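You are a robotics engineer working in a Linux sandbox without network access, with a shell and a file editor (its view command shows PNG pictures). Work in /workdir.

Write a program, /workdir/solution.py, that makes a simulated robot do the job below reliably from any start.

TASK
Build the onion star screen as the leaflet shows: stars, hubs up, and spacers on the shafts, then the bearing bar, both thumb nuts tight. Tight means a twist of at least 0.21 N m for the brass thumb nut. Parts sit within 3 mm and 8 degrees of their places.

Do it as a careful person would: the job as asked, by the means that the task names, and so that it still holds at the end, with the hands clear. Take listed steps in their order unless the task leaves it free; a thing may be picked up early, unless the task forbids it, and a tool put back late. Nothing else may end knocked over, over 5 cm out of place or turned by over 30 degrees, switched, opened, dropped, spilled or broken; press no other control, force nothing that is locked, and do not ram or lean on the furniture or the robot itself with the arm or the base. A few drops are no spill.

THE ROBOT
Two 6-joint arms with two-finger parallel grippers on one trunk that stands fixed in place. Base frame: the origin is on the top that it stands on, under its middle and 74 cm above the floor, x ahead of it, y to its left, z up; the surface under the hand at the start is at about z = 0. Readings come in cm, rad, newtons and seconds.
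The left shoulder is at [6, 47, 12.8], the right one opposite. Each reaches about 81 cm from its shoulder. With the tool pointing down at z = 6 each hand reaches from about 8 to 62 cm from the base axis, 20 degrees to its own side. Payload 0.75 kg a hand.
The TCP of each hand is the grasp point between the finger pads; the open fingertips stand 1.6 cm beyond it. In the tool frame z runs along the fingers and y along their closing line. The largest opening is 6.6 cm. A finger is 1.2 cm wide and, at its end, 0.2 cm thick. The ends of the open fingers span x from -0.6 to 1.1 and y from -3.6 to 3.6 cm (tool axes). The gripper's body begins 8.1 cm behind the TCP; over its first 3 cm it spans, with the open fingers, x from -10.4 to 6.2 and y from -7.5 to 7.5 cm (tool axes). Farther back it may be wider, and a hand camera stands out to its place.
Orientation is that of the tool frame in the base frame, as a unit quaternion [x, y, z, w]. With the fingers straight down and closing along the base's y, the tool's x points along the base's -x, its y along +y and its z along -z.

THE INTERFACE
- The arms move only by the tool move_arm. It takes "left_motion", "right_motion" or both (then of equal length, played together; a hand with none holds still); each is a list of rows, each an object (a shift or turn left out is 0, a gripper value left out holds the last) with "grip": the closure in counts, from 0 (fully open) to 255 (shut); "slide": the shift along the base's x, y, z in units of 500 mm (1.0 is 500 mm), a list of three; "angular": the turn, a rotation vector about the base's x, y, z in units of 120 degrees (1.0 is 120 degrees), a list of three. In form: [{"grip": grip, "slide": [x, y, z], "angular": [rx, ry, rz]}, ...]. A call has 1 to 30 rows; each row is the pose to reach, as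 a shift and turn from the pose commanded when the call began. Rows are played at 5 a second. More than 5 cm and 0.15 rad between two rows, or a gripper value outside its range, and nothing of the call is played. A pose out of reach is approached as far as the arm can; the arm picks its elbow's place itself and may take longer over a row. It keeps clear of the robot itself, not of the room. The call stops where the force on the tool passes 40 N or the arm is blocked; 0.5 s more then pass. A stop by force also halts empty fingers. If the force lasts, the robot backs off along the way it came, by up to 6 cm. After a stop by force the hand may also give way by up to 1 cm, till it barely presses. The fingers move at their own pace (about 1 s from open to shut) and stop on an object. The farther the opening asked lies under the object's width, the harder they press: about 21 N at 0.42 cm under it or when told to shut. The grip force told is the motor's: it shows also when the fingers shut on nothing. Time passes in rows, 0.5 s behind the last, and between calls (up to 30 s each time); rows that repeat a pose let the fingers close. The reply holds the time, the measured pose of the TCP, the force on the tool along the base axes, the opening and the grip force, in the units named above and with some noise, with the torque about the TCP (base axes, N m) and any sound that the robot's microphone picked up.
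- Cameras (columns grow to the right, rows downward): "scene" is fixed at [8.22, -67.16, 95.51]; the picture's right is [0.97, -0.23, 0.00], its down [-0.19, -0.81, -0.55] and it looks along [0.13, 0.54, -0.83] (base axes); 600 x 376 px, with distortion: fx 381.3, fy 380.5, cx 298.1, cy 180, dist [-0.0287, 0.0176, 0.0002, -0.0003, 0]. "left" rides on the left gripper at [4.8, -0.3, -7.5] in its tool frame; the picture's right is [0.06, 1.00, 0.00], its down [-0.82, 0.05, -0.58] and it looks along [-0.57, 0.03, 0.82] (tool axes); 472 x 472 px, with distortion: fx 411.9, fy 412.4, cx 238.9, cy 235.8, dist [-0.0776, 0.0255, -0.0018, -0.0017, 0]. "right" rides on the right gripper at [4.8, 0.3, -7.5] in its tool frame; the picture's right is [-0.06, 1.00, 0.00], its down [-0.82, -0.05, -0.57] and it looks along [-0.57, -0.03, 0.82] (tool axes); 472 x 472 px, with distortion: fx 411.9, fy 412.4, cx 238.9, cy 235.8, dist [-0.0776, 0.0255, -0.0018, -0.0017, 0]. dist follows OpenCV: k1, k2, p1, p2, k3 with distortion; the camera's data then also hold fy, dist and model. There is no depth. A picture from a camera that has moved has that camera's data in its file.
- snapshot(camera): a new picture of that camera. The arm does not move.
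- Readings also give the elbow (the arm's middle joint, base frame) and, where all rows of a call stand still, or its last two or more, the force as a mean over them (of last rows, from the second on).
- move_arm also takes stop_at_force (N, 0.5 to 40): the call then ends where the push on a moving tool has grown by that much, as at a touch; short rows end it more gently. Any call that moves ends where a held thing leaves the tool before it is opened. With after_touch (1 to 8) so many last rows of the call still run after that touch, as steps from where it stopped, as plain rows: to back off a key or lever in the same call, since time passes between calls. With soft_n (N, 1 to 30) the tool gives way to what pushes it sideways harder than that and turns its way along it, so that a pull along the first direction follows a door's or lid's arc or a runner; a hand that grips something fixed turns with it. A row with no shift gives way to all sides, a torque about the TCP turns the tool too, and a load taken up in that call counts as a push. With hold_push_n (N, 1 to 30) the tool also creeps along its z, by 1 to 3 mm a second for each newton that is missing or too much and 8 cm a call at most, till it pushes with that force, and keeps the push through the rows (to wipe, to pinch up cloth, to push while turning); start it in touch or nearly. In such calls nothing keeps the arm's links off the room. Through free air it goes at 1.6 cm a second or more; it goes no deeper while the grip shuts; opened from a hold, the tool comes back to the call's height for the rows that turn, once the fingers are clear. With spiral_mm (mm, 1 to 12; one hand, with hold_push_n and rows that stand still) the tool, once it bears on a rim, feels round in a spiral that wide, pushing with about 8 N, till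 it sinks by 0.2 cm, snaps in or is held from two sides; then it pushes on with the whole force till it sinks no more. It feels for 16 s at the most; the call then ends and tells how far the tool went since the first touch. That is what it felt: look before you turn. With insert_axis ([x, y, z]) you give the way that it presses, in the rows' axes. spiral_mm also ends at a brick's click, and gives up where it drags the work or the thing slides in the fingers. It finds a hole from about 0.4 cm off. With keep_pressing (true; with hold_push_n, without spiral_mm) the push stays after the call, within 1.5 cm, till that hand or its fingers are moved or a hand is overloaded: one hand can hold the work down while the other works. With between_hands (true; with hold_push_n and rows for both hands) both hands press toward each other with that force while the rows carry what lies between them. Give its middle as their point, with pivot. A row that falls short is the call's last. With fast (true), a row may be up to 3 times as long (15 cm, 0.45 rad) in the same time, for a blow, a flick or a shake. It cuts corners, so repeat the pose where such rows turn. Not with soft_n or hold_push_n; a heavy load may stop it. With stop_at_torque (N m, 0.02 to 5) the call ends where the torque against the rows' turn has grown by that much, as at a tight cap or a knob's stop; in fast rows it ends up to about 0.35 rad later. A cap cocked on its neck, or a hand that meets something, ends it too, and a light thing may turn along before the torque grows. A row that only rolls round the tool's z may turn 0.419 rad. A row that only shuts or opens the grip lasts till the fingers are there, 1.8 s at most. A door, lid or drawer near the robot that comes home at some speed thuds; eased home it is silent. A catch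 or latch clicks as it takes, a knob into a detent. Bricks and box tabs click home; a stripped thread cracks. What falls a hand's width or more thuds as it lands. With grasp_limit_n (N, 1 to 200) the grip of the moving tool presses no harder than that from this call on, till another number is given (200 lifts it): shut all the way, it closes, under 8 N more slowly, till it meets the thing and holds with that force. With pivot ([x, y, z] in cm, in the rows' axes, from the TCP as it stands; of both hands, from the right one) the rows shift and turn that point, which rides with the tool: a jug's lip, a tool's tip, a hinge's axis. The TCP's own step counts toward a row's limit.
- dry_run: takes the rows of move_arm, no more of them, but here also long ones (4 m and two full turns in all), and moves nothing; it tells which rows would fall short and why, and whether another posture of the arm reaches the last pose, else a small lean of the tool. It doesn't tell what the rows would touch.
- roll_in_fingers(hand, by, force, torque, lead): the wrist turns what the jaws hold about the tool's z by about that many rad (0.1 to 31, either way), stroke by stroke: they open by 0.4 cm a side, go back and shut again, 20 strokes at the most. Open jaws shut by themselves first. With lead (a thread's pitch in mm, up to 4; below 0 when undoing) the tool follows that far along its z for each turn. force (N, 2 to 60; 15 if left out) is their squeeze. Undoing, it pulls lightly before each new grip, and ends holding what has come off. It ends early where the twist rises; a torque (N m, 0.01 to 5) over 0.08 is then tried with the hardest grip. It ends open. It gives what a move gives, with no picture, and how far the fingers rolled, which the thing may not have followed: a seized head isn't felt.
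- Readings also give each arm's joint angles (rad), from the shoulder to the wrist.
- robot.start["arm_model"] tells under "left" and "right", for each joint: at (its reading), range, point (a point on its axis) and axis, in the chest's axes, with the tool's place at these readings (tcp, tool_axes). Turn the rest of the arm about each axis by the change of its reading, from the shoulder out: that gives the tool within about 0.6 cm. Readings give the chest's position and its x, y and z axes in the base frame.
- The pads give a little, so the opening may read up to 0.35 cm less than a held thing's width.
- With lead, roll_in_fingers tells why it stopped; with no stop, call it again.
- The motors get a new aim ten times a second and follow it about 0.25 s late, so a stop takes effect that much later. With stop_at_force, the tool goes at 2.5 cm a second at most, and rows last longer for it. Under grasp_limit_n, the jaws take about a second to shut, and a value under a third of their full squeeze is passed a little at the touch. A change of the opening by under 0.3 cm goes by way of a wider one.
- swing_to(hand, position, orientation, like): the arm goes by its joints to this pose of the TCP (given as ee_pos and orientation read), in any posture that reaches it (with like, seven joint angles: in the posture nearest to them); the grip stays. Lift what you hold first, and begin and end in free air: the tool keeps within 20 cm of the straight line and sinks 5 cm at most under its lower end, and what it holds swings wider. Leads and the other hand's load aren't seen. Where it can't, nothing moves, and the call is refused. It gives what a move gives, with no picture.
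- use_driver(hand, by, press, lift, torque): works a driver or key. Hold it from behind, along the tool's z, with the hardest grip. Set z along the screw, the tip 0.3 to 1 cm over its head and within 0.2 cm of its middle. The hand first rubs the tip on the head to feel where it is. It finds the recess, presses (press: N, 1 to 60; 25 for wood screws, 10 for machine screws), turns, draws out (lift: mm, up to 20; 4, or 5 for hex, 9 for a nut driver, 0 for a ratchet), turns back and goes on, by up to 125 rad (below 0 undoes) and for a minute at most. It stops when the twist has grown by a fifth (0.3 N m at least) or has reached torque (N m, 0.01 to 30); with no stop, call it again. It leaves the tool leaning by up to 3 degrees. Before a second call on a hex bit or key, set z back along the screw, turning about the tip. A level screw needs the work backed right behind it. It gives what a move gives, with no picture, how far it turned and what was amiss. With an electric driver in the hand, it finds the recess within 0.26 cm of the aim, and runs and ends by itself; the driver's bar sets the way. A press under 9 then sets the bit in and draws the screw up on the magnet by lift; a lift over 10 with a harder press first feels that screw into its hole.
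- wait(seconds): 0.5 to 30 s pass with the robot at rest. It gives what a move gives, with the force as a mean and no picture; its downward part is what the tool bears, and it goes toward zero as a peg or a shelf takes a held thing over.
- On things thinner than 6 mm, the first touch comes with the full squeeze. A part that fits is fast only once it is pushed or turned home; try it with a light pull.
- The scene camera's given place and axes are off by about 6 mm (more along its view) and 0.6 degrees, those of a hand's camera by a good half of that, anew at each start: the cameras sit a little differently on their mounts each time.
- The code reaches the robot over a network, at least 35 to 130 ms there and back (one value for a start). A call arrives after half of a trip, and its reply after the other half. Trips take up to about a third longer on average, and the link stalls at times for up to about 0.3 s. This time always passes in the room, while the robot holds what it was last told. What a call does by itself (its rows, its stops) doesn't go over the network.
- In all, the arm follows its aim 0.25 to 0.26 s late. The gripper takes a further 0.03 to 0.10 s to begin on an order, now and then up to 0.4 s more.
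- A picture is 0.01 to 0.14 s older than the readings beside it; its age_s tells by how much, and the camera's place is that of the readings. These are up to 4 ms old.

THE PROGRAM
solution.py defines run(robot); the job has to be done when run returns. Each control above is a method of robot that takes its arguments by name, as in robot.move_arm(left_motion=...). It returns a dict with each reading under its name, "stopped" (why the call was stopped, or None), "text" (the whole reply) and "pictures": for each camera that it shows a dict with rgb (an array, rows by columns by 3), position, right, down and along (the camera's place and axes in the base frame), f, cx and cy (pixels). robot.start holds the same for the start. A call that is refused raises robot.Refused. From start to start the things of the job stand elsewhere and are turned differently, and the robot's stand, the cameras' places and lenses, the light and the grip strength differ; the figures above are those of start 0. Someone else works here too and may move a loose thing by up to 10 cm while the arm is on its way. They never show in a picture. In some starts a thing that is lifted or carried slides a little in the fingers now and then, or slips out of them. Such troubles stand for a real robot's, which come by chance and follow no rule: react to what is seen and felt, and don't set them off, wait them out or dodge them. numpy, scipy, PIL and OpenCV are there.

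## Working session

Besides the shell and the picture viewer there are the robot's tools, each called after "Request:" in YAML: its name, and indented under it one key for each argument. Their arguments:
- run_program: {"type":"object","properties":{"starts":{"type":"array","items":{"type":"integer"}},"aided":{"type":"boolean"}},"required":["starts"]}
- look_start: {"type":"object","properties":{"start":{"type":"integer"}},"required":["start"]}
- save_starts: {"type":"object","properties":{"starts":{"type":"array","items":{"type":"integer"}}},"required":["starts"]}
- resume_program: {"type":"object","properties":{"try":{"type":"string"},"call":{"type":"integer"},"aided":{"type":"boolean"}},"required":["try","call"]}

Start 0 reads:
time: 0.0
left_ee_pos: [26.26, 12.09, 30.79]
left_orientation: [0.003, 1.0, 0.005, -0.004]
left_contact_force: [0.5, -0.1, -0.1]
left_moment: [0.05, 0.01, 0.0]
left_width: 6.59
left_grasp_force: 0.0
left_joint angles: [1.044, 0.218, 0.0, 1.012, 0.002, 1.923, 1.04]
left_elbow: [12.2, 36.3, 40.79]
right_ee_pos: [27.85, -7.64, 28.15]
right_orientation: [-0.002, 1.0, -0.007, -0.004]
right_contact_force: [0.0, -0.4, -1.2]
right_moment: [-0.01, -0.02, -0.02]
right_width: 6.59
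right_grasp_force: 0.0
right_joint angles: [1.065, 0.394, 0.0, 0.84, 0.0, 1.923, 1.059]
right_elbow: [14.2, -32.09, 38.21]
chest position: [0.0, 0.01, 12.81]
chest axes: [[1.0, -0.0004, 0.0], [0.0004, 1.0, 0.0], [0.0, 0.0, 1.0]]
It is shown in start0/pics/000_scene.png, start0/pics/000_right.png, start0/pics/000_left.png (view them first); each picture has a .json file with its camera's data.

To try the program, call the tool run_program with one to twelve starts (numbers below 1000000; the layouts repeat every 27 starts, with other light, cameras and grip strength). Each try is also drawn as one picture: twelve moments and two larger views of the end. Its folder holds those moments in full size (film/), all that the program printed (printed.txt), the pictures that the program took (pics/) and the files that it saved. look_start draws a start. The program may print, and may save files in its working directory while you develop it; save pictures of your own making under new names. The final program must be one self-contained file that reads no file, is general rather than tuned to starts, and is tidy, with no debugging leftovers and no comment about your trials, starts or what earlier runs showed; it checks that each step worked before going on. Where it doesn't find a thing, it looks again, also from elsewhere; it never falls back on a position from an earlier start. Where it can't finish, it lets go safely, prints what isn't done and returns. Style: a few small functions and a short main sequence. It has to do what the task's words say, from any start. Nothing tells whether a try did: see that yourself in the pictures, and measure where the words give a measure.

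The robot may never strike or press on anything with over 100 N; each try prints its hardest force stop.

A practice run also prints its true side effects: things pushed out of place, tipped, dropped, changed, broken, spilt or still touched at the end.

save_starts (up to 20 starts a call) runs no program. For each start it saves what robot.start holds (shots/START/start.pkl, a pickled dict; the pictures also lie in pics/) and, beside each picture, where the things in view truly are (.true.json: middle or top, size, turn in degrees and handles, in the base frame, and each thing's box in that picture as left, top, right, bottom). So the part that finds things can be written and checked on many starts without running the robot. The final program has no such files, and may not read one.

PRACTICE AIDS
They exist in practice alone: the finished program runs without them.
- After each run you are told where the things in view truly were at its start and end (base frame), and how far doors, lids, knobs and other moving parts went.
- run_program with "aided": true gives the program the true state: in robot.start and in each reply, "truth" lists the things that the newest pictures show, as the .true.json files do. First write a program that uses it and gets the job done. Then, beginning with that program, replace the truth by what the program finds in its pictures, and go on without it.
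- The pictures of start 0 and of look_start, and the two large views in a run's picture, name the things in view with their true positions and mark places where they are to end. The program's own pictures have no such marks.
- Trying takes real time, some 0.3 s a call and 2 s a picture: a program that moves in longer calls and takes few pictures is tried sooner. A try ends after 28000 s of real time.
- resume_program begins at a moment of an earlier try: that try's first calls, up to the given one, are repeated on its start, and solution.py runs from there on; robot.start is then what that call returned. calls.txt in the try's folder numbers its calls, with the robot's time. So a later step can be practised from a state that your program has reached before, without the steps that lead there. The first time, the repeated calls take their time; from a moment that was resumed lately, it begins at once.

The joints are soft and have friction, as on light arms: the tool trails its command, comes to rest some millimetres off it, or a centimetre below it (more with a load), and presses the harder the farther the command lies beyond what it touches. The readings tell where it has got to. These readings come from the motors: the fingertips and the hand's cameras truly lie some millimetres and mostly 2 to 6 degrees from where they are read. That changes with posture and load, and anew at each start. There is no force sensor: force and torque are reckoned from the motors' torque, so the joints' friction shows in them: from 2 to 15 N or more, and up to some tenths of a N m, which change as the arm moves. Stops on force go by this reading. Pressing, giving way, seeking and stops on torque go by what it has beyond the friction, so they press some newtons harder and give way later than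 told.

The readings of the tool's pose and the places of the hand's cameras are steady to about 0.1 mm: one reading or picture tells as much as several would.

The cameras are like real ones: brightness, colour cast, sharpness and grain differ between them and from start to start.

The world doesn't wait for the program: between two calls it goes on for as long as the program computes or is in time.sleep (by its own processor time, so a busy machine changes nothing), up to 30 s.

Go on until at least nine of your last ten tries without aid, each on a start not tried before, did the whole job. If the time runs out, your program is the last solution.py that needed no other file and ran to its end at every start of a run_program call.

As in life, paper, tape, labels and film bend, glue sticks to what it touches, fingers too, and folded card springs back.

```bash
cd /workdir; ls -laR . | head -50; cat start0/pics/*.json; nproc; free -g; python3 -c "import cv2, scipy, numpy; print(cv2.__version__, scipy.__version__, numpy.__version__)"; pip list 2>/dev/null
```

```text
.:
total 16
drwxr-xr-x  4 agent agent 4096 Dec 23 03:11 .
drwxr-xr-x 22 root  root  4096 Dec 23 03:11 ..
drwxr-xr-x  2 agent agent 4096 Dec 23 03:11 pics
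drwxr-xr-x  3 agent agent 4096 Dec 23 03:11 start0

./pics:
total 8
drwxr-xr-x 2 agent agent 4096 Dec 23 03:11 .
drwxr-xr-x 4 agent agent 4096 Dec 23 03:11 ..

./start0:
total 12
drwxr-xr-x 3 agent agent 4096 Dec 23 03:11 .
drwxr-xr-x 4 agent agent 4096 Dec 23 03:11 ..
drwxr-xr-x 2 agent agent 4096 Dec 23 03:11 pics

./start0/pics:
total 996
drwxr-xr-x 2 agent agent   4096 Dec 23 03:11 .
drwxr-xr-x 3 agent agent   4096 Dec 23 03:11 ..
-rw-r--r-- 1 agent agent    274 Jan  1  1970 000_left.json
-rw-r--r-- 1 agent agent 311716 Jan  1  1970 000_left.png
-rw-r--r-- 1 agent agent    275 Jan  1  1970 000_right.json
-rw-r--r-- 1 agent agent 327248 Jan  1  1970 000_right.png
-rw-r--r-- 1 agent agent    273 Jan  1  1970 000_scene.json
-rw-r--r-- 1 agent agent 354056 Jan  1  1970 000_scene.png
{"position": [21.5, 11.66, 38.24], "right": [-0.0543, 0.9985, 0.0115], "down": [0.8215, 0.0382, 0.5689], "along": [0.5676, 0.0403, -0.8223], "f": 411.9, "cx": 238.9, "cy": 235.8, "fy": 412.4, "dist": [-0.0776, 0.0255, -0.0018, -0.0017, 0], "model": "radial", "age_s": 0.026}{"position": [23.1, -7.24, 35.81], "right": [0.0557, 0.9984, -0.014], "down": [0.8209, -0.0378, 0.5697], "along": [0.5683, -0.0432, -0.8217], "f": 411.9, "cx": 238.9, "cy": 235.8, "fy": 412.4, "dist": [-0.0776, 0.0255, -0.0018, -0.0017, 0], "model": "radial", "age_s": 0.033}{"position": [8.22, -67.16, 95.51], "right": [0.9733, -0.2296, 0.0], "down": [-0.191, -0.8097, -0.5549], "along": [0.1274, 0.5401, -0.8319], "f": 381.3, "cx": 298.1, "cy": 180.0, "fy": 380.5, "dist": [-0.0287, 0.0176, 0.0002, -0.0003, 0], "model": "radial", "age_s": 0.066}2
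               total        used        free      shared  buff/cache   available
Mem:               3           0           3           0           0           3
Swap:              0           0           0
4.12.0 1.16.1 2.3.5
```

View /workdir/start0/pics/000_scene.png

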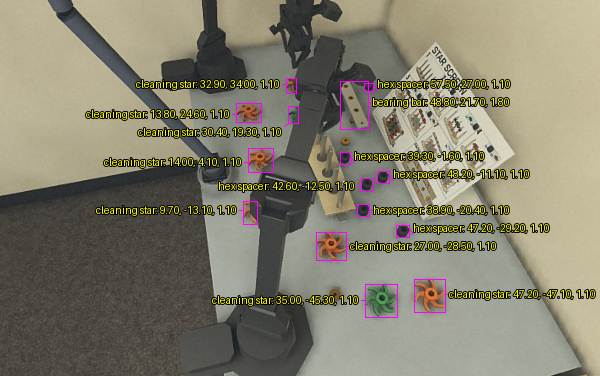

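View /workdir/start0/pics/000_right.png

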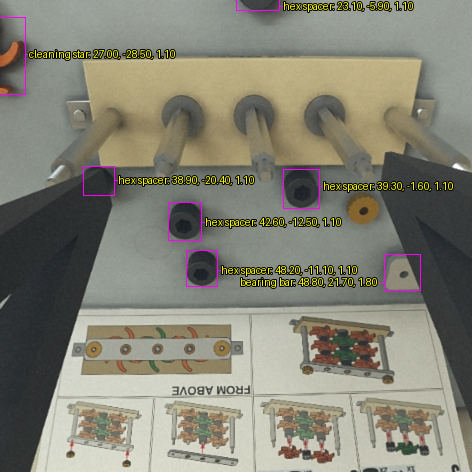

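View /workdir/start0/pics/000_left.png

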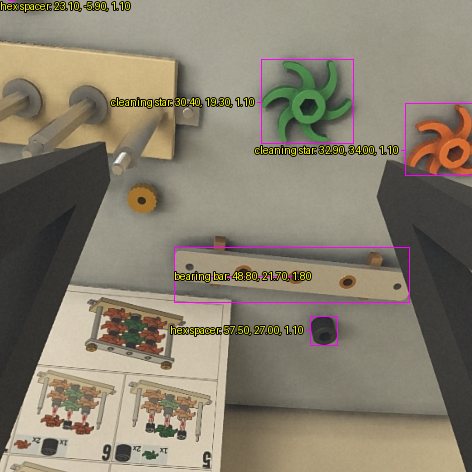

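Request:
save_starts:
  starts: [0,1,2,3,4,5,6,7,8,9,10,11,12,13,14,15,16,17,18,19]

```text
shots/0: start.pkl, pics/000_scene.true.json, pics/000_right.true.json, pics/000_left.true.json
shots/1: start.pkl, pics/000_scene.true.json, pics/000_right.true.json, pics/000_left.true.json
shots/2: start.pkl, pics/000_scene.true.json, pics/000_right.true.json, pics/000_left.true.json
shots/3: start.pkl, pics/000_scene.true.json, pics/000_right.true.json, pics/000_left.true.json
shots/4: start.pkl, pics/000_scene.true.json, pics/000_right.true.json, pics/000_left.true.json
shots/5: start.pkl, pics/000_scene.true.json, pics/000_right.true.json, pics/000_left.true.json
shots/6: start.pkl, pics/000_scene.true.json, pics/000_right.true.json, pics/000_left.true.json
shots/7: start.pkl, pics/000_scene.true.json, pics/000_right.true.json, pics/000_left.true.json
shots/8: start.pkl, pics/000_scene.true.json, pics/000_right.true.json, pics/000_left.true.json
shots/9: start.pkl, pics/000_scene.true.json, pics/000_right.true.json, pics/000_left.true.json
shots/10: start.pkl, pics/000_scene.true.json, pics/000_right.true.json, pics/000_left.true.json
shots/11: start.pkl, pics/000_scene.true.json, pics/000_right.true.json, pics/000_left.true.json
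shots/12: start.pkl, pics/000_scene.true.json, pics/000_right.true.json, pics/000_left.true.json
shots/13: start.pkl, pics/000_scene.true.json, pics/000_right.true.json, pics/000_left.true.json
shots/14: start.pkl, pics/000_scene.true.json, pics/000_right.true.json, pics/000_left.true.json
shots/15: start.pkl, pics/000_scene.true.json, pics/000_right.true.json, pics/000_left.true.json
shots/16: start.pkl, pics/000_scene.true.json, pics/000_right.true.json, pics/000_left.true.json
shots/17: start.pkl, pics/000_scene.true.json, pics/000_right.true.json, pics/000_left.true.json
shots/18: start.pkl, pics/000_scene.true.json, pics/000_right.true.json, pics/000_left.true.json
shots/19: start.pkl, pics/000_scene.true.json, pics/000_right.true.json, pics/000_left.true.json
```

Request:
save_starts:
  starts: [20,21,22,23,24,25,26]

```text
shots/20: start.pkl, pics/000_scene.true.json, pics/000_right.true.json, pics/000_left.true.json
shots/21: start.pkl, pics/000_scene.true.json, pics/000_right.true.json, pics/000_left.true.json
shots/22: start.pkl, pics/000_scene.true.json, pics/000_right.true.json, pics/000_left.true.json
shots/23: start.pkl, pics/000_scene.true.json, pics/000_right.true.json, pics/000_left.true.json
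shots/24: start.pkl, pics/000_scene.true.json, pics/000_right.true.json, pics/000_left.true.json
shots/25: start.pkl, pics/000_scene.true.json, pics/000_right.true.json, pics/000_left.true.json
shots/26: start.pkl, pics/000_scene.true.json, pics/000_right.true.json, pics/000_left.true.json
```

```bash
cd /workdir; ls -R shots/0; cat shots/0/pics/000_scene.true.json; echo; python3 -c "
import pickle
s=pickle.load(open('shots/0/start.pkl','rb'))
for k,v in s.items():
    if k=='pictures':
        for c,p in v.items(): print(c,{a:(b if a!='rgb' else b.shape) for a,b in p.items()})
    else: print(k,v)
"
```

```text
shots/0:
pics
start.pkl

shots/0/pics:
000_left.json
000_left.png
000_left.true.json
000_right.json
000_right.png
000_right.true.json
000_scene.json
000_scene.png
000_scene.true.json
{"time_s": 0.0, "things": [{"name": "cleaning star", "centre": [13.8, 24.6, 1.1], "size": [7.4, 8.3, 2.2], "yaw": 81.0, "tilt": 0, "foot_top_z": [0.0, 2.2], "box": [236, 103, 261, 122]}, {"name": "hex spacer", "centre": [38.9, -20.4, 1.1], "size": [3.0, 3.0, 2.2], "yaw": 113.0, "tilt": 0, "foot_top_z": [0.0, 2.2], "box": [357, 204, 369, 216]}, {"name": "cleaning star", "centre": [9.7, -13.1, 1.1], "size": [7.4, 8.3, 2.2], "yaw": 162.0, "tilt": 0, "foot_top_z": [0.0, 2.2], "box": [243, 201, 257, 224]}, {"name": "hex spacer", "centre": [23.1, -5.9, 1.1], "size": [3.0, 3.0, 2.2], "yaw": 88.0, "tilt": 0, "foot_top_z": [0.0, 2.2]}, {"name": "cleaning star", "centre": [30.4, 19.3, 1.1], "size": [7.4, 8.3, 2.2], "yaw": -176.0, "tilt": 0, "foot_top_z": [0.0, 2.2], "box": [288, 106, 298, 123]}, {"name": "hex spacer", "centre": [42.6, -12.5, 1.1], "size": [3.0, 3.0, 2.2], "yaw": -20.0, "tilt": 0, "foot_top_z": [0.0, 2.2], "box": [361, 178, 372, 191]}, {"name": "cleaning star", "centre": [47.2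, -47.1, 1.1], "size": [7.4, 8.3, 2.2], "yaw": -90.0, "tilt": 0, "foot_top_z": [0.0, 2.2], "box": [414, 279, 445, 312]}, {"name": "hex spacer", "centre": [48.2, -11.1, 1.1], "size": [3.0, 3.0, 2.2], "yaw": -115.0, "tilt": 0, "foot_top_z": [0.0, 2.2], "box": [377, 171, 389, 183]}, {"name": "cleaning star", "centre": [14.0, 4.1, 1.1], "size": [7.4, 8.3, 2.2], "yaw": 159.0, "tilt": 0, "foot_top_z": [0.0, 2.2], "box": [248, 148, 273, 172]}, {"name": "hex spacer", "centre": [57.5, 27.0, 1.1], "size": [3.0, 3.0, 2.2], "yaw": -88.0, "tilt": 0, "foot_top_z": [0.0, 2.2], "box": [364, 83, 373, 91]}, {"name": "cleaning star", "centre": [35.0, -45.3, 1.1], "size": [7.4, 8.3, 2.2], "yaw": -33.0, "tilt": 0, "foot_top_z": [0.0, 2.2], "box": [365, 284, 397, 317]}, {"name": "hex spacer", "centre": [47.2, -29.2, 1.1], "size": [3.0, 3.0, 2.2], "yaw": 58.0, "tilt": 0, "foot_top_z": [0.0, 2.2], "box": [396, 225, 409, 237]}, {"name": "cleaning star", "centre": [27.0, -28.5, 1.1], "size": [7.4, 8.3, 2.2], "yaw": 58.0, "tilt": 0, "foot_top_z": [0.0, 2.2], "box": [316, 232, 346, 260]}, {"name": "hex spacer", "centre": [39.3, -1.6, 1.1], "size": [3.0, 3.0, 2.2], "yaw": -29.0, "tilt": 0, "foot_top_z": [0.0, 2.2], "box": [340, 152, 350, 164]}, {"name": "cleaning star", "centre": [32.9, 34.0, 1.1], "size": [7.4, 8.3, 2.2], "yaw": 151.0, "tilt": 0, "foot_top_z": [0.0, 2.2], "box": [286, 78, 296, 93]}, {"name": "bearing bar", "centre": [48.8, 21.7, 1.8], "size": [27.0, 4.0, 0.8], "yaw": -90.0, "tilt": 0, "foot_top_z": [1.4, 2.2], "box": [340, 81, 368, 129]}]}
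stopped None
text time: 0.0
left_ee_pos: [26.26, 12.09, 30.79]
left_orientation: [0.003, 1.0, 0.005, -0.004]
left_contact_force: [0.5, -0.1, -0.1]
left_moment: [0.05, 0.01, 0.0]
left_width: 6.59
left_grasp_force: 0.0
left_joint angles: [1.044, 0.218, 0.0, 1.012, 0.002, 1.923, 1.04]
left_elbow: [12.2, 36.3, 40.79]
right_ee_pos: [27.85, -7.64, 28.15]
right_orientation: [-0.002, 1.0, -0.007, -0.004]
right_contact_force: [0.0, -0.4, -1.2]
right_moment: [-0.01, -0.02, -0.02]
right_width: 6.59
right_grasp_force: 0.0
right_joint angles: [1.065, 0.394, 0.0, 0.84, 0.0, 1.923, 1.059]
right_elbow: [14.2, -32.09, 38.21]
chest position: [0.0, 0.01, 12.81]
chest axes: [[1.0, -0.0004, 0.0], [0.0004, 1.0, 0.0], [0.0, 0.0, 1.0]]
time 0.0
left_ee_pos [26.26, 12.09, 30.79]
left_orientation [0.003, 1.0, 0.005, -0.004]
left_contact_force [0.5, -0.1, -0.1]
left_moment [0.05, 0.01, 0.0]
left_width 6.59
left_grasp_force 0.0
left_joint angles [1.044, 0.218, 0.0, 1.012, 0.002, 1.923, 1.04]
left_elbow [12.2, 36.3, 40.79]
right_ee_pos [27.85, -7.64, 28.15]
right_orientation [-0.002, 1.0, -0.007, -0.004]
right_contact_force [0.0, -0.4, -1.2]
right_moment [-0.01, -0.02, -0.02]
right_width 6.59
right_grasp_force 0.0
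right_joint angles [1.065, 0.394, 0.0, 0.84, 0.0, 1.923, 1.059]
right_elbow [14.2, -32.09, 38.21]
chest position [0.0, 0.01, 12.81]
chest axes [[1.0, -0.0004, 0.0], [0.0004, 1.0, 0.0], [0.0, 0.0, 1.0]]
scene {'position': array([  8.22, -67.16,  95.51]), 'right': array([ 0.9733, -0.2296,  0.    ]), 'down': array([-0.191 , -0.8097, -0.5549]), 'along': array([ 0.1274,  0.5401, -0.8319]), 'f': 381.3, 'cx': 298.1, 'cy': 180.0, 'fy': 380.5, 'dist': array([-0.0287,  0.0176,  0.0002, -0.0003,  0.    ]), 'model': 'radial', 'age_s': 0.066, 'rgb': (376, 600, 3)}
right {'position': array([23.1 , -7.24, 35.81]), 'right': array([ 0.0557,  0.9984, -0.014 ]), 'down': array([ 0.8209, -0.0378,  0.5697]), 'along': array([ 0.5683, -0.0432, -0.8217]), 'f': 411.9, 'cx': 238.9, 'cy': 235.8, 'fy': 412.4, 'dist': array([-0.0776,  0.0255, -0.0018, -0.0017,  0.    ]), 'model': 'radial', 'age_s': 0.033, 'rgb': (472, 472, 3)}
left {'position': array([21.5 , 11.66, 38.24]), 'right': array([-0.0543,  0.9985,  0.0115]), 'down': array([0.8215, 0.0382, 0.5689]), 'along': array([ 0.5676,  0.0403, -0.8223]), 'f': 411.9, 'cx': 238.9, 'cy': 235.8, 'fy': 412.4, 'dist': array([-0.0776,  0.0255, -0.0018, -0.0017,  0.    ]), 'model': 'radial', 'age_s': 0.026, 'rgb': (472, 472, 3)}
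arm_model {'left': {'at': [1.04423, 0.21904, 0.0, 1.01299, 0.00244, 1.92318, 1.03952], 'range': [[-3.05433, 3.05433], [-1.81514, 1.22173], [0.0, 0.0], [0.03491, 3.10669], [-3.05433, 3.05433], [-1.8326, 2.19911], [-3.05433, 3.05433]], 'point': [[6.0, 47.0, -4.8], [6.0, 47.0, 0.0], [6.0, 47.0, 0.0], [12.2, 36.34, 27.99], [21.68, 20.03, 34.64], [26.42, 11.88, 37.96], [26.32, 11.99, 27.49]], 'axis': [[0.0, 0.0, -1.0], [0.8646, 0.5025, 0.0], [0.0, 0.0, 0.0], [0.8646, 0.5025, 0.0], [-0.474, 0.8154, -0.3323], [0.865, 0.5018, -0.0023], [0.0088, -0.0106, 0.9999]], 'slides': [False, False, False, False, False, False, False], 'tcp': [26.25, 12.09, 17.99], 'tool_axes': [[-1.0, 0.0048, 0.0081], [0.0049, 0.9999, 0.0105], [-0.008, 0.0106, -0.9999]]}, 'right': {'at': [1.06395, 0.39427, 0.0, 0.84003, 0.00035, 1.92335, 1.05872], 'range': [[-3.05433, 3.05433], [-1.81514, 1.22173], [0.0, 0.0], [0.03491, 3.10669], [-3.05433, 3.05433], [-1.8326, 2.19911], [-3.05433, 3.05433]], 'point': [[6.0, -47.0, -4.8], [6.0, -47.0, 0.0], [6.0, -47.0, 0.0], [14.26, -32.12, 25.41], [23.43, -15.61, 32.02], [28.01, -7.36, 35.32], [27.92, -7.51, 24.85]], 'axis': [[0.0, 0.0, 1.0], [-0.8743, 0.4854, 0.0], [0.0, 0.0, 0.0], [-0.8743, 0.4854, 0.0], [0.4582, 0.8253, 0.3302], [-0.8744, 0.4853, 0.0002], [-0.008, -0.014, -0.9999]], 'slides': [False, False, False, False, False, False, False], 'tcp': [27.85, -7.64, 15.35], 'tool_axes': [[-1.0, -0.0046, 0.0073], [-0.0047, 0.9999, -0.0139], [-0.0072, -0.014, -0.9999]]}}
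```

```bash
cd /workdir; mkdir -p view; cat > mont.py <<'E'
import pickle,numpy as np,cv2,sys
def load(s): return pickle.load(open(f'shots/{s}/start.pkl','rb'))
for k in range(3):
    ims=[]
    for s in range(9*k,9*k+9):
        im=load(s)['pictures']['scene']['rgb'][:,150:].copy()
        im=cv2.resize(im,None,fx=1.4,fy=1.4,interpolation=cv2.INTER_CUBIC)
        cv2.putText(im,str(s),(5,25),0,1,(255,255,0),2)
        ims.append(im)
    M=np.vstack([np.hstack(ims[i*3:i*3+3]) for i in range(3)])
    cv2.imwrite(f'view/scenes{k}.png',M[...,::-1])
E
python3 mont.py
```

```text
(no output)
```

View /workdir/view/scenes0.png

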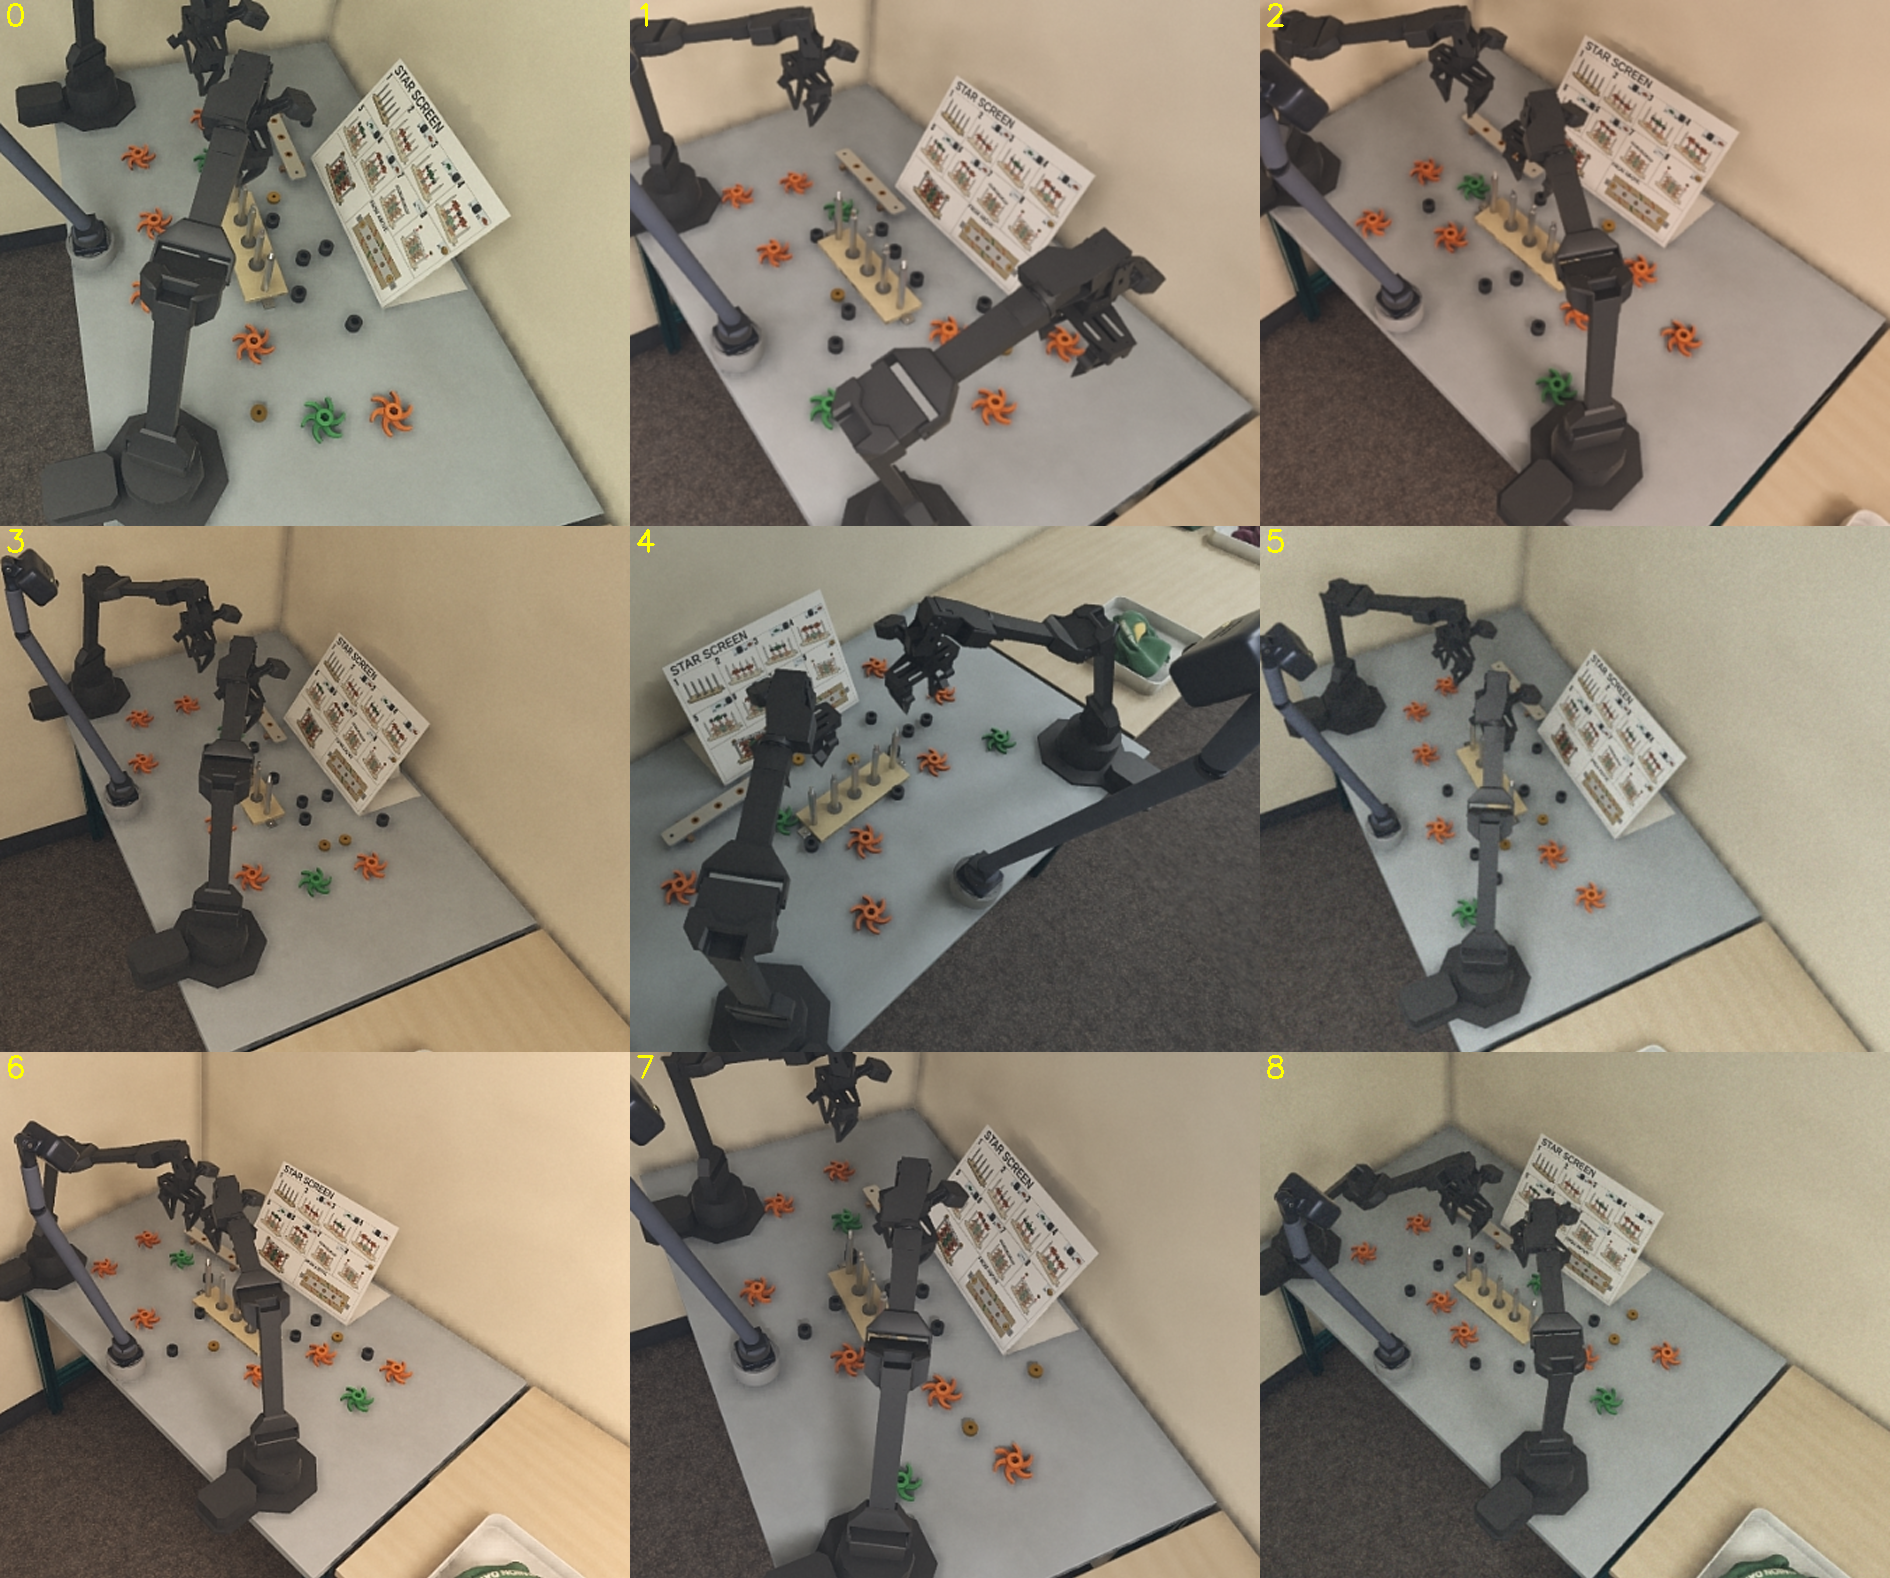

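View /workdir/view/scenes1.png

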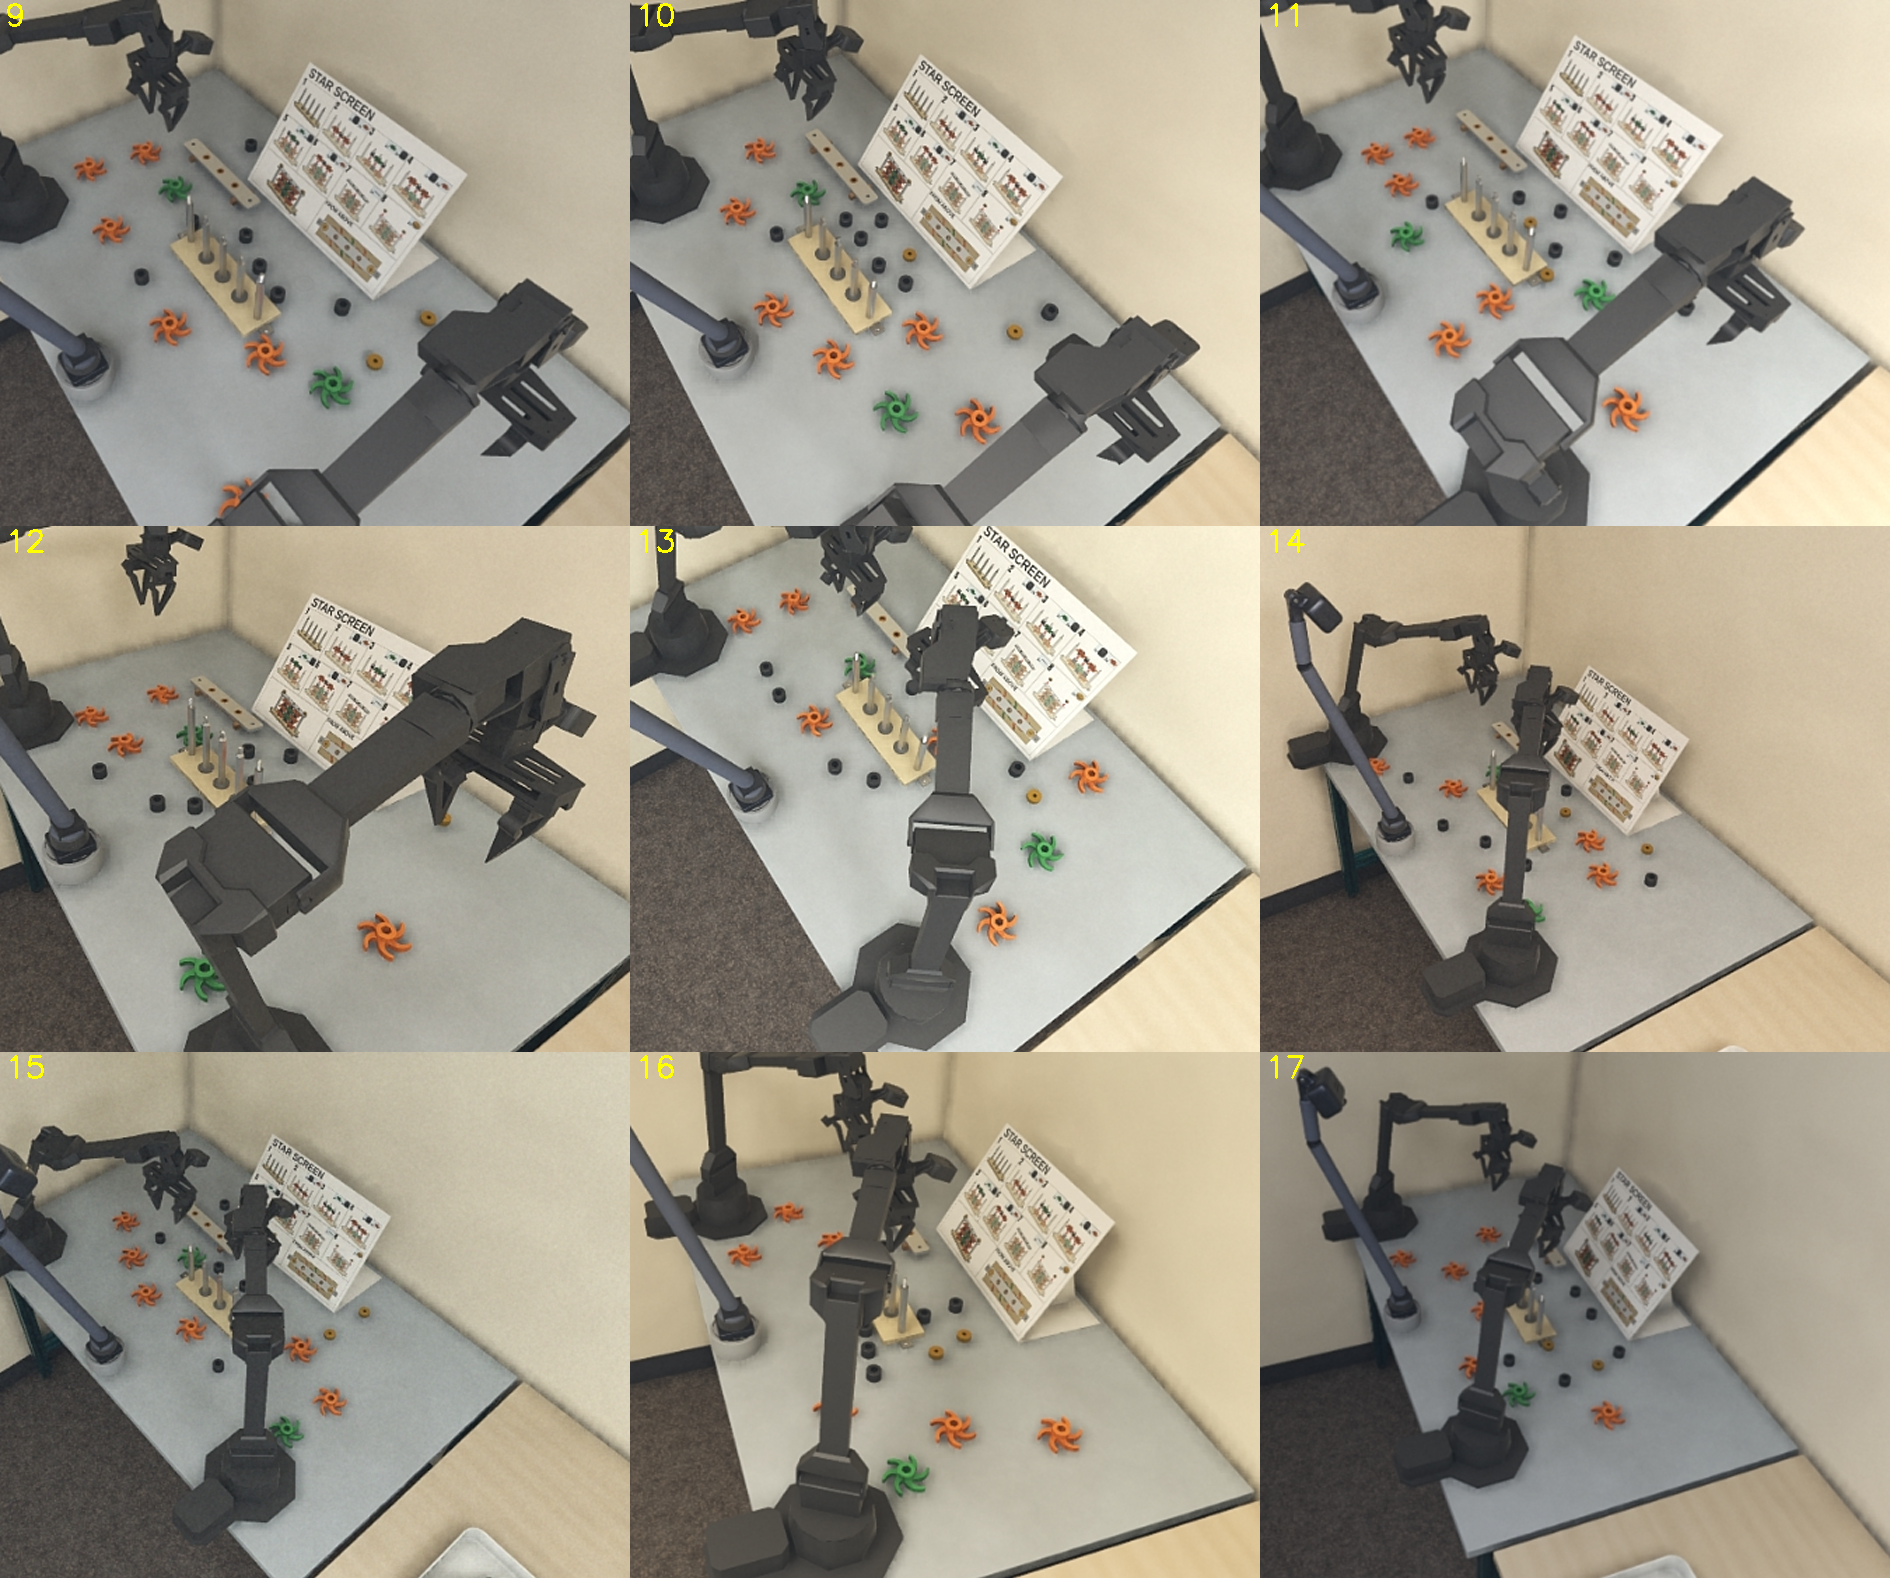

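```bash
cd /workdir; cat > stats.py <<'E'
import json,pickle,numpy as np,cv2
from collections import Counter
W=np.full((800,1400,3),255,np.uint8)
def P(x,y): return (int(700-y*10),int(750-x*10))
for x in range(0,80,10): cv2.line(W,P(x,-70),P(x,70),(220,220,220))
for y in range(-70,80,10): cv2.line(W,P(0,y),P(75,y),(220,220,220))
names=Counter()
for s in range(27):
    th={}
    for c in ['scene','left','right']:
        for t in json.load(open(f'shots/{s}/pics/000_{c}.true.json'))['things']:
            th[(t['name'],tuple(t.get('centre',t.get('top',[0]))))]=t
    cn=Counter(k[0] for k in th)
    st=pickle.load(open(f'shots/{s}/start.pkl','rb'))
    bar=[t for t in th.values() if t['name']=='bearing bar']
    print(s,dict(cn),[(b['centre'],b['yaw']) for b in bar],st['left_ee_pos'],st['right_ee_pos'],st['chest position'],st['arm_model']['left']['point'][1],st['pictures']['scene']['position'],set(t['tilt'] for t in th.values()), st['pictures']['left']['f'], st['pictures']['left']['rgb'].shape)
    for t in th.values():
        c=t['centre'];col={'cleaning star':(0,120,255),'hex spacer':(0,0,0),'bearing bar':(255,0,0)}.get(t['name'],(0,200,0))
        cv2.circle(W,P(*c[:2]),4,col,-1)
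cv2.circle(W,P(6,47),10,(0,0,255),2);cv2.circle(W,P(6,-47),10,(0,0,255),2)
cv2.imwrite('view/lay.png',W)
E
python3 stats.py
```

```text
0 {'cleaning star': 8, 'hex spacer': 7, 'bearing bar': 1} [([48.8, 21.7, 1.8], -90.0)] [26.26, 12.09, 30.79] [27.85, -7.64, 28.15] [0.0, 0.01, 12.81] [6.0, 47.0, 0.0] [  8.22 -67.16  95.51] {0} 411.9 (472, 472, 3)
1 {'cleaning star': 8, 'hex spacer': 7, 'bearing bar': 1} [([49.2, 28.8, 1.8], -92.0)] [31.44, 27.59, 28.34] [30.08, -47.05, 32.52] [-0.0, 0.0, 12.79] [6.0, 47.0, 0.0] [-28.18 -81.03 110.57] {0} 411.9 (472, 472, 3)
2 {'cleaning star': 8, 'hex spacer': 7, 'bearing bar': 1} [([48.6, 19.7, 1.8], -93.0)] [31.54, 15.92, 28.23] [27.24, -9.51, 28.18] [0.01, -0.01, 12.81] [6.0, 47.0, 0.0] [-40.38 -65.01 127.3 ] {0} 411.9 (472, 472, 3)
3 {'cleaning star': 8, 'hex spacer': 7, 'bearing bar': 1} [([48.4, 18.2, 1.8], -91.0)] [25.88, 12.83, 30.51] [26.32, -11.75, 30.18] [-0.01, -0.01, 12.79] [6.0, 47.0, 0.0] [ -28.16 -122.78  133.99] {0} 411.9 (472, 472, 3)
4 {'cleaning star': 8, 'hex spacer': 7, 'bearing bar': 1} [([49.5, 29.5, 1.8], -90.0)] [29.03, 20.19, 28.31] [27.85, -7.65, 28.15] [0.01, -0.0, 12.79] [6.0, 47.0, 0.0] [-15.7   49.29  99.04] {0} 411.9 (472, 472, 3)
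5 {'cleaning star': 8, 'hex spacer': 7, 'bearing bar': 1} [([54.8, 30.9, 1.8], -85.0)] [28.87, 20.41, 28.28] [28.69, -3.65, 28.1] [0.01, 0.0, 12.8] [6.0, 47.0, 0.0] [ -21.77 -101.11  155.98] {0} 411.9 (472, 472, 3)
6 {'cleaning star': 8, 'hex spacer': 7, 'bearing bar': 1} [([48.1, 19.5, 1.8], -87.0)] [26.96, 10.2, 28.21] [27.62, -8.26, 28.17] [0.0, -0.0, 12.81] [6.0, 47.0, 0.0] [ -62.72 -105.47  137.3 ] {0} 411.9 (472, 472, 3)
7 {'cleaning star': 8, 'hex spacer': 6, 'bearing bar': 1, 'brass thumb nut': 1} [([43.7, 26.5, 1.8], -88.0)] [29.42, 29.86, 32.1] [28.53, -4.64, 28.13] [0.0, -0.01, 12.81] [6.0, 47.0, 0.0] [-16.13 -82.07 124.13] {0} 411.9 (472, 472, 3)
8 {'cleaning star': 8, 'hex spacer': 7, 'bearing bar': 1} [([49.7, 17.9, 1.8], -90.0)] [28.65, 3.56, 28.04] [29.89, -18.83, 30.34] [-0.0, -0.01, 12.8] [6.0, 47.0, 0.0] [-51.5  -82.14 158.14] {0} 411.9 (472, 472, 3)
9 {'cleaning star': 8, 'hex spacer': 7, 'bearing bar': 1} [([49.5, 29.5, 1.8], -90.0)] [33.04, 25.68, 28.33] [30.07, -46.99, 32.52] [-0.01, -0.02, 12.8] [6.0, 47.0, 0.0] [ -7.98 -52.71  94.4 ] {0} 411.9 (472, 472, 3)
10 {'cleaning star': 8, 'hex spacer': 7, 'bearing bar': 1} [([44.5, 29.5, 1.8], -90.0)] [33.1, 25.52, 28.29] [30.09, -47.03, 32.53] [-0.01, 0.0, 12.78] [6.0, 47.0, 0.0] [ -7.59 -48.82 100.84] {0} 411.9 (472, 472, 3)
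11 {'cleaning star': 8, 'hex spacer': 6, 'bearing bar': 1, 'brass thumb nut': 1} [([49.5, 24.5, 1.8], -90.0)] [28.68, 20.73, 28.31] [30.1, -46.93, 32.52] [0.01, -0.02, 12.82] [6.0, 47.0, 0.0] [-12.53 -59.38  90.99] {0} 411.9 (472, 472, 3)
12 {'cleaning star': 6, 'hex spacer': 6, 'bearing bar': 1, 'brass thumb nut': 1, 'wooden rest': 1} [([49.5, 29.5, 1.8], -90.0)] [33.65, 34.04, 28.34] [30.06, -46.98, 32.5] [0.01, 0.0, 12.79] [6.0, 47.0, 0.0] [-15.7  -69.88  74.3 ] {0} 411.9 (472, 472, 3)
13 {'cleaning star': 8, 'hex spacer': 7, 'bearing bar': 1} [([49.5, 24.5, 1.8], -90.0)] [32.49, 13.81, 28.21] [32.28, -14.27, 28.23] [0.0, -0.0, 12.82] [6.0, 47.0, 0.0] [ -8.56 -47.79 104.34] {0} 411.9 (472, 472, 3)
14 {'cleaning star': 8, 'hex spacer': 7, 'bearing bar': 1} [([49.5, 19.5, 1.8], -90.0)] [32.43, 13.96, 28.18] [32.65, -13.44, 28.21] [-0.01, -0.01, 12.78] [6.0, 47.0, 0.0] [ -46.76 -126.67  127.78] {0} 411.9 (472, 472, 3)
15 {'cleaning star': 8, 'hex spacer': 7, 'bearing bar': 1} [([48.7, 18.3, 1.8], -92.0)] [27.85, 7.27, 28.14] [31.48, -15.99, 28.24] [0.0, 0.01, 12.82] [6.0, 47.0, 0.0] [-43.98 -93.3  148.05] {0} 411.9 (472, 472, 3)
16 {'cleaning star': 8, 'hex spacer': 6, 'bearing bar': 1, 'brass thumb nut': 1} [([46.5, 28.9, 1.8], -90.0)] [29.89, 18.89, 28.29] [26.88, -10.41, 28.22] [0.02, -0.0, 12.8] [6.0, 47.0, 0.0] [ -11.24 -106.25  100.09] {0} 411.9 (472, 472, 3)
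17 {'cleaning star': 8, 'hex spacer': 6, 'bearing bar': 1, 'brass thumb nut': 1} [([49.5, 19.5, 1.8], -90.0)] [31.22, 16.54, 28.25] [32.44, -14.0, 28.19] [0.01, -0.01, 12.79] [6.0, 47.0, 0.0] [ -27.54 -140.02  132.13] {0} 411.9 (472, 472, 3)
18 {'cleaning star': 8, 'hex spacer': 7, 'bearing bar': 1} [([49.5, 19.5, 1.8], -90.0)] [27.47, 8.91, 30.68] [31.47, -15.99, 28.23] [-0.01, 0.0, 12.8] [6.0, 47.0, 0.0] [ -23.43 -141.56  115.02] {0} 411.9 (472, 472, 3)
19 {'cleaning star': 8, 'hex spacer': 6, 'bearing bar': 1, 'brass thumb nut': 1} [([49.5, 19.5, 1.8], -90.0)] [32.26, 14.44, 28.22] [32.5, -13.7, 28.19] [0.02, 0.0, 12.81] [6.0, 47.0, 0.0] [ -9.09 -72.75 127.79] {0} 411.9 (472, 472, 3)
20 {'cleaning star': 8, 'hex spacer': 7, 'bearing bar': 1} [([44.5, 29.5, 1.8], -90.0)] [31.53, 27.48, 28.38] [30.05, -46.95, 32.52] [0.0, 0.01, 12.8] [6.0, 47.0, 0.0] [-34.24 -54.21  94.27] {0} 411.9 (472, 472, 3)
21 {'cleaning star': 8, 'hex spacer': 7, 'bearing bar': 1} [([44.5, 19.5, 1.8], -90.0)] [31.17, 16.64, 28.23] [26.17, -12.16, 30.5] [0.01, -0.0, 12.8] [6.0, 47.0, 0.0] [ -23.73 -113.41   96.06] {0} 411.9 (472, 472, 3)
22 {'cleaning star': 8, 'hex spacer': 7, 'bearing bar': 1} [([43.6, 20.0, 1.8], -92.0)] [27.73, 7.88, 30.27] [32.09, -14.68, 28.2] [0.01, -0.0, 12.8] [6.0, 47.0, 0.0] [ -59.47 -114.97  128.49] {0} 411.9 (472, 472, 3)
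23 {'cleaning star': 8, 'hex spacer': 7, 'bearing bar': 1} [([46.5, 36.2, 1.8], -100.0)] [32.62, 26.21, 28.33] [28.53, -4.46, 28.07] [-0.02, -0.01, 12.81] [6.0, 47.0, 0.0] [-23.92 -70.93 134.49] {0} 411.9 (472, 472, 3)
24 {'cleaning star': 8, 'hex spacer': 6, 'bearing bar': 1, 'brass thumb nut': 1} [([49.1, 21.0, 1.8], -89.0)] [26.97, 10.31, 30.6] [26.8, -10.64, 28.21] [-0.03, 0.0, 12.83] [6.0, 47.0, 0.0] [-29.38  46.33  83.21] {0} 411.9 (472, 472, 3)
25 {'cleaning star': 8, 'hex spacer': 7, 'bearing bar': 1} [([49.5, 19.5, 1.8], -90.0)] [27.26, 9.45, 30.52] [30.24, -18.23, 28.31] [-0.01, -0.0, 12.8] [6.0, 47.0, 0.0] [ -5.03  -7.93 118.77] {0} 411.9 (472, 472, 3)
26 {'cleaning star': 8, 'hex spacer': 4, 'bearing bar': 1, 'brass thumb nut': 2, 'wooden rest': 1} [([48.8, 19.7, 1.8], -93.0)] [31.99, 14.97, 28.28] [32.55, -13.76, 28.23] [0.01, -0.01, 12.81] [6.0, 47.0, 0.0] [  6.11 -78.96  82.87] {0} 411.9 (472, 472, 3)
```

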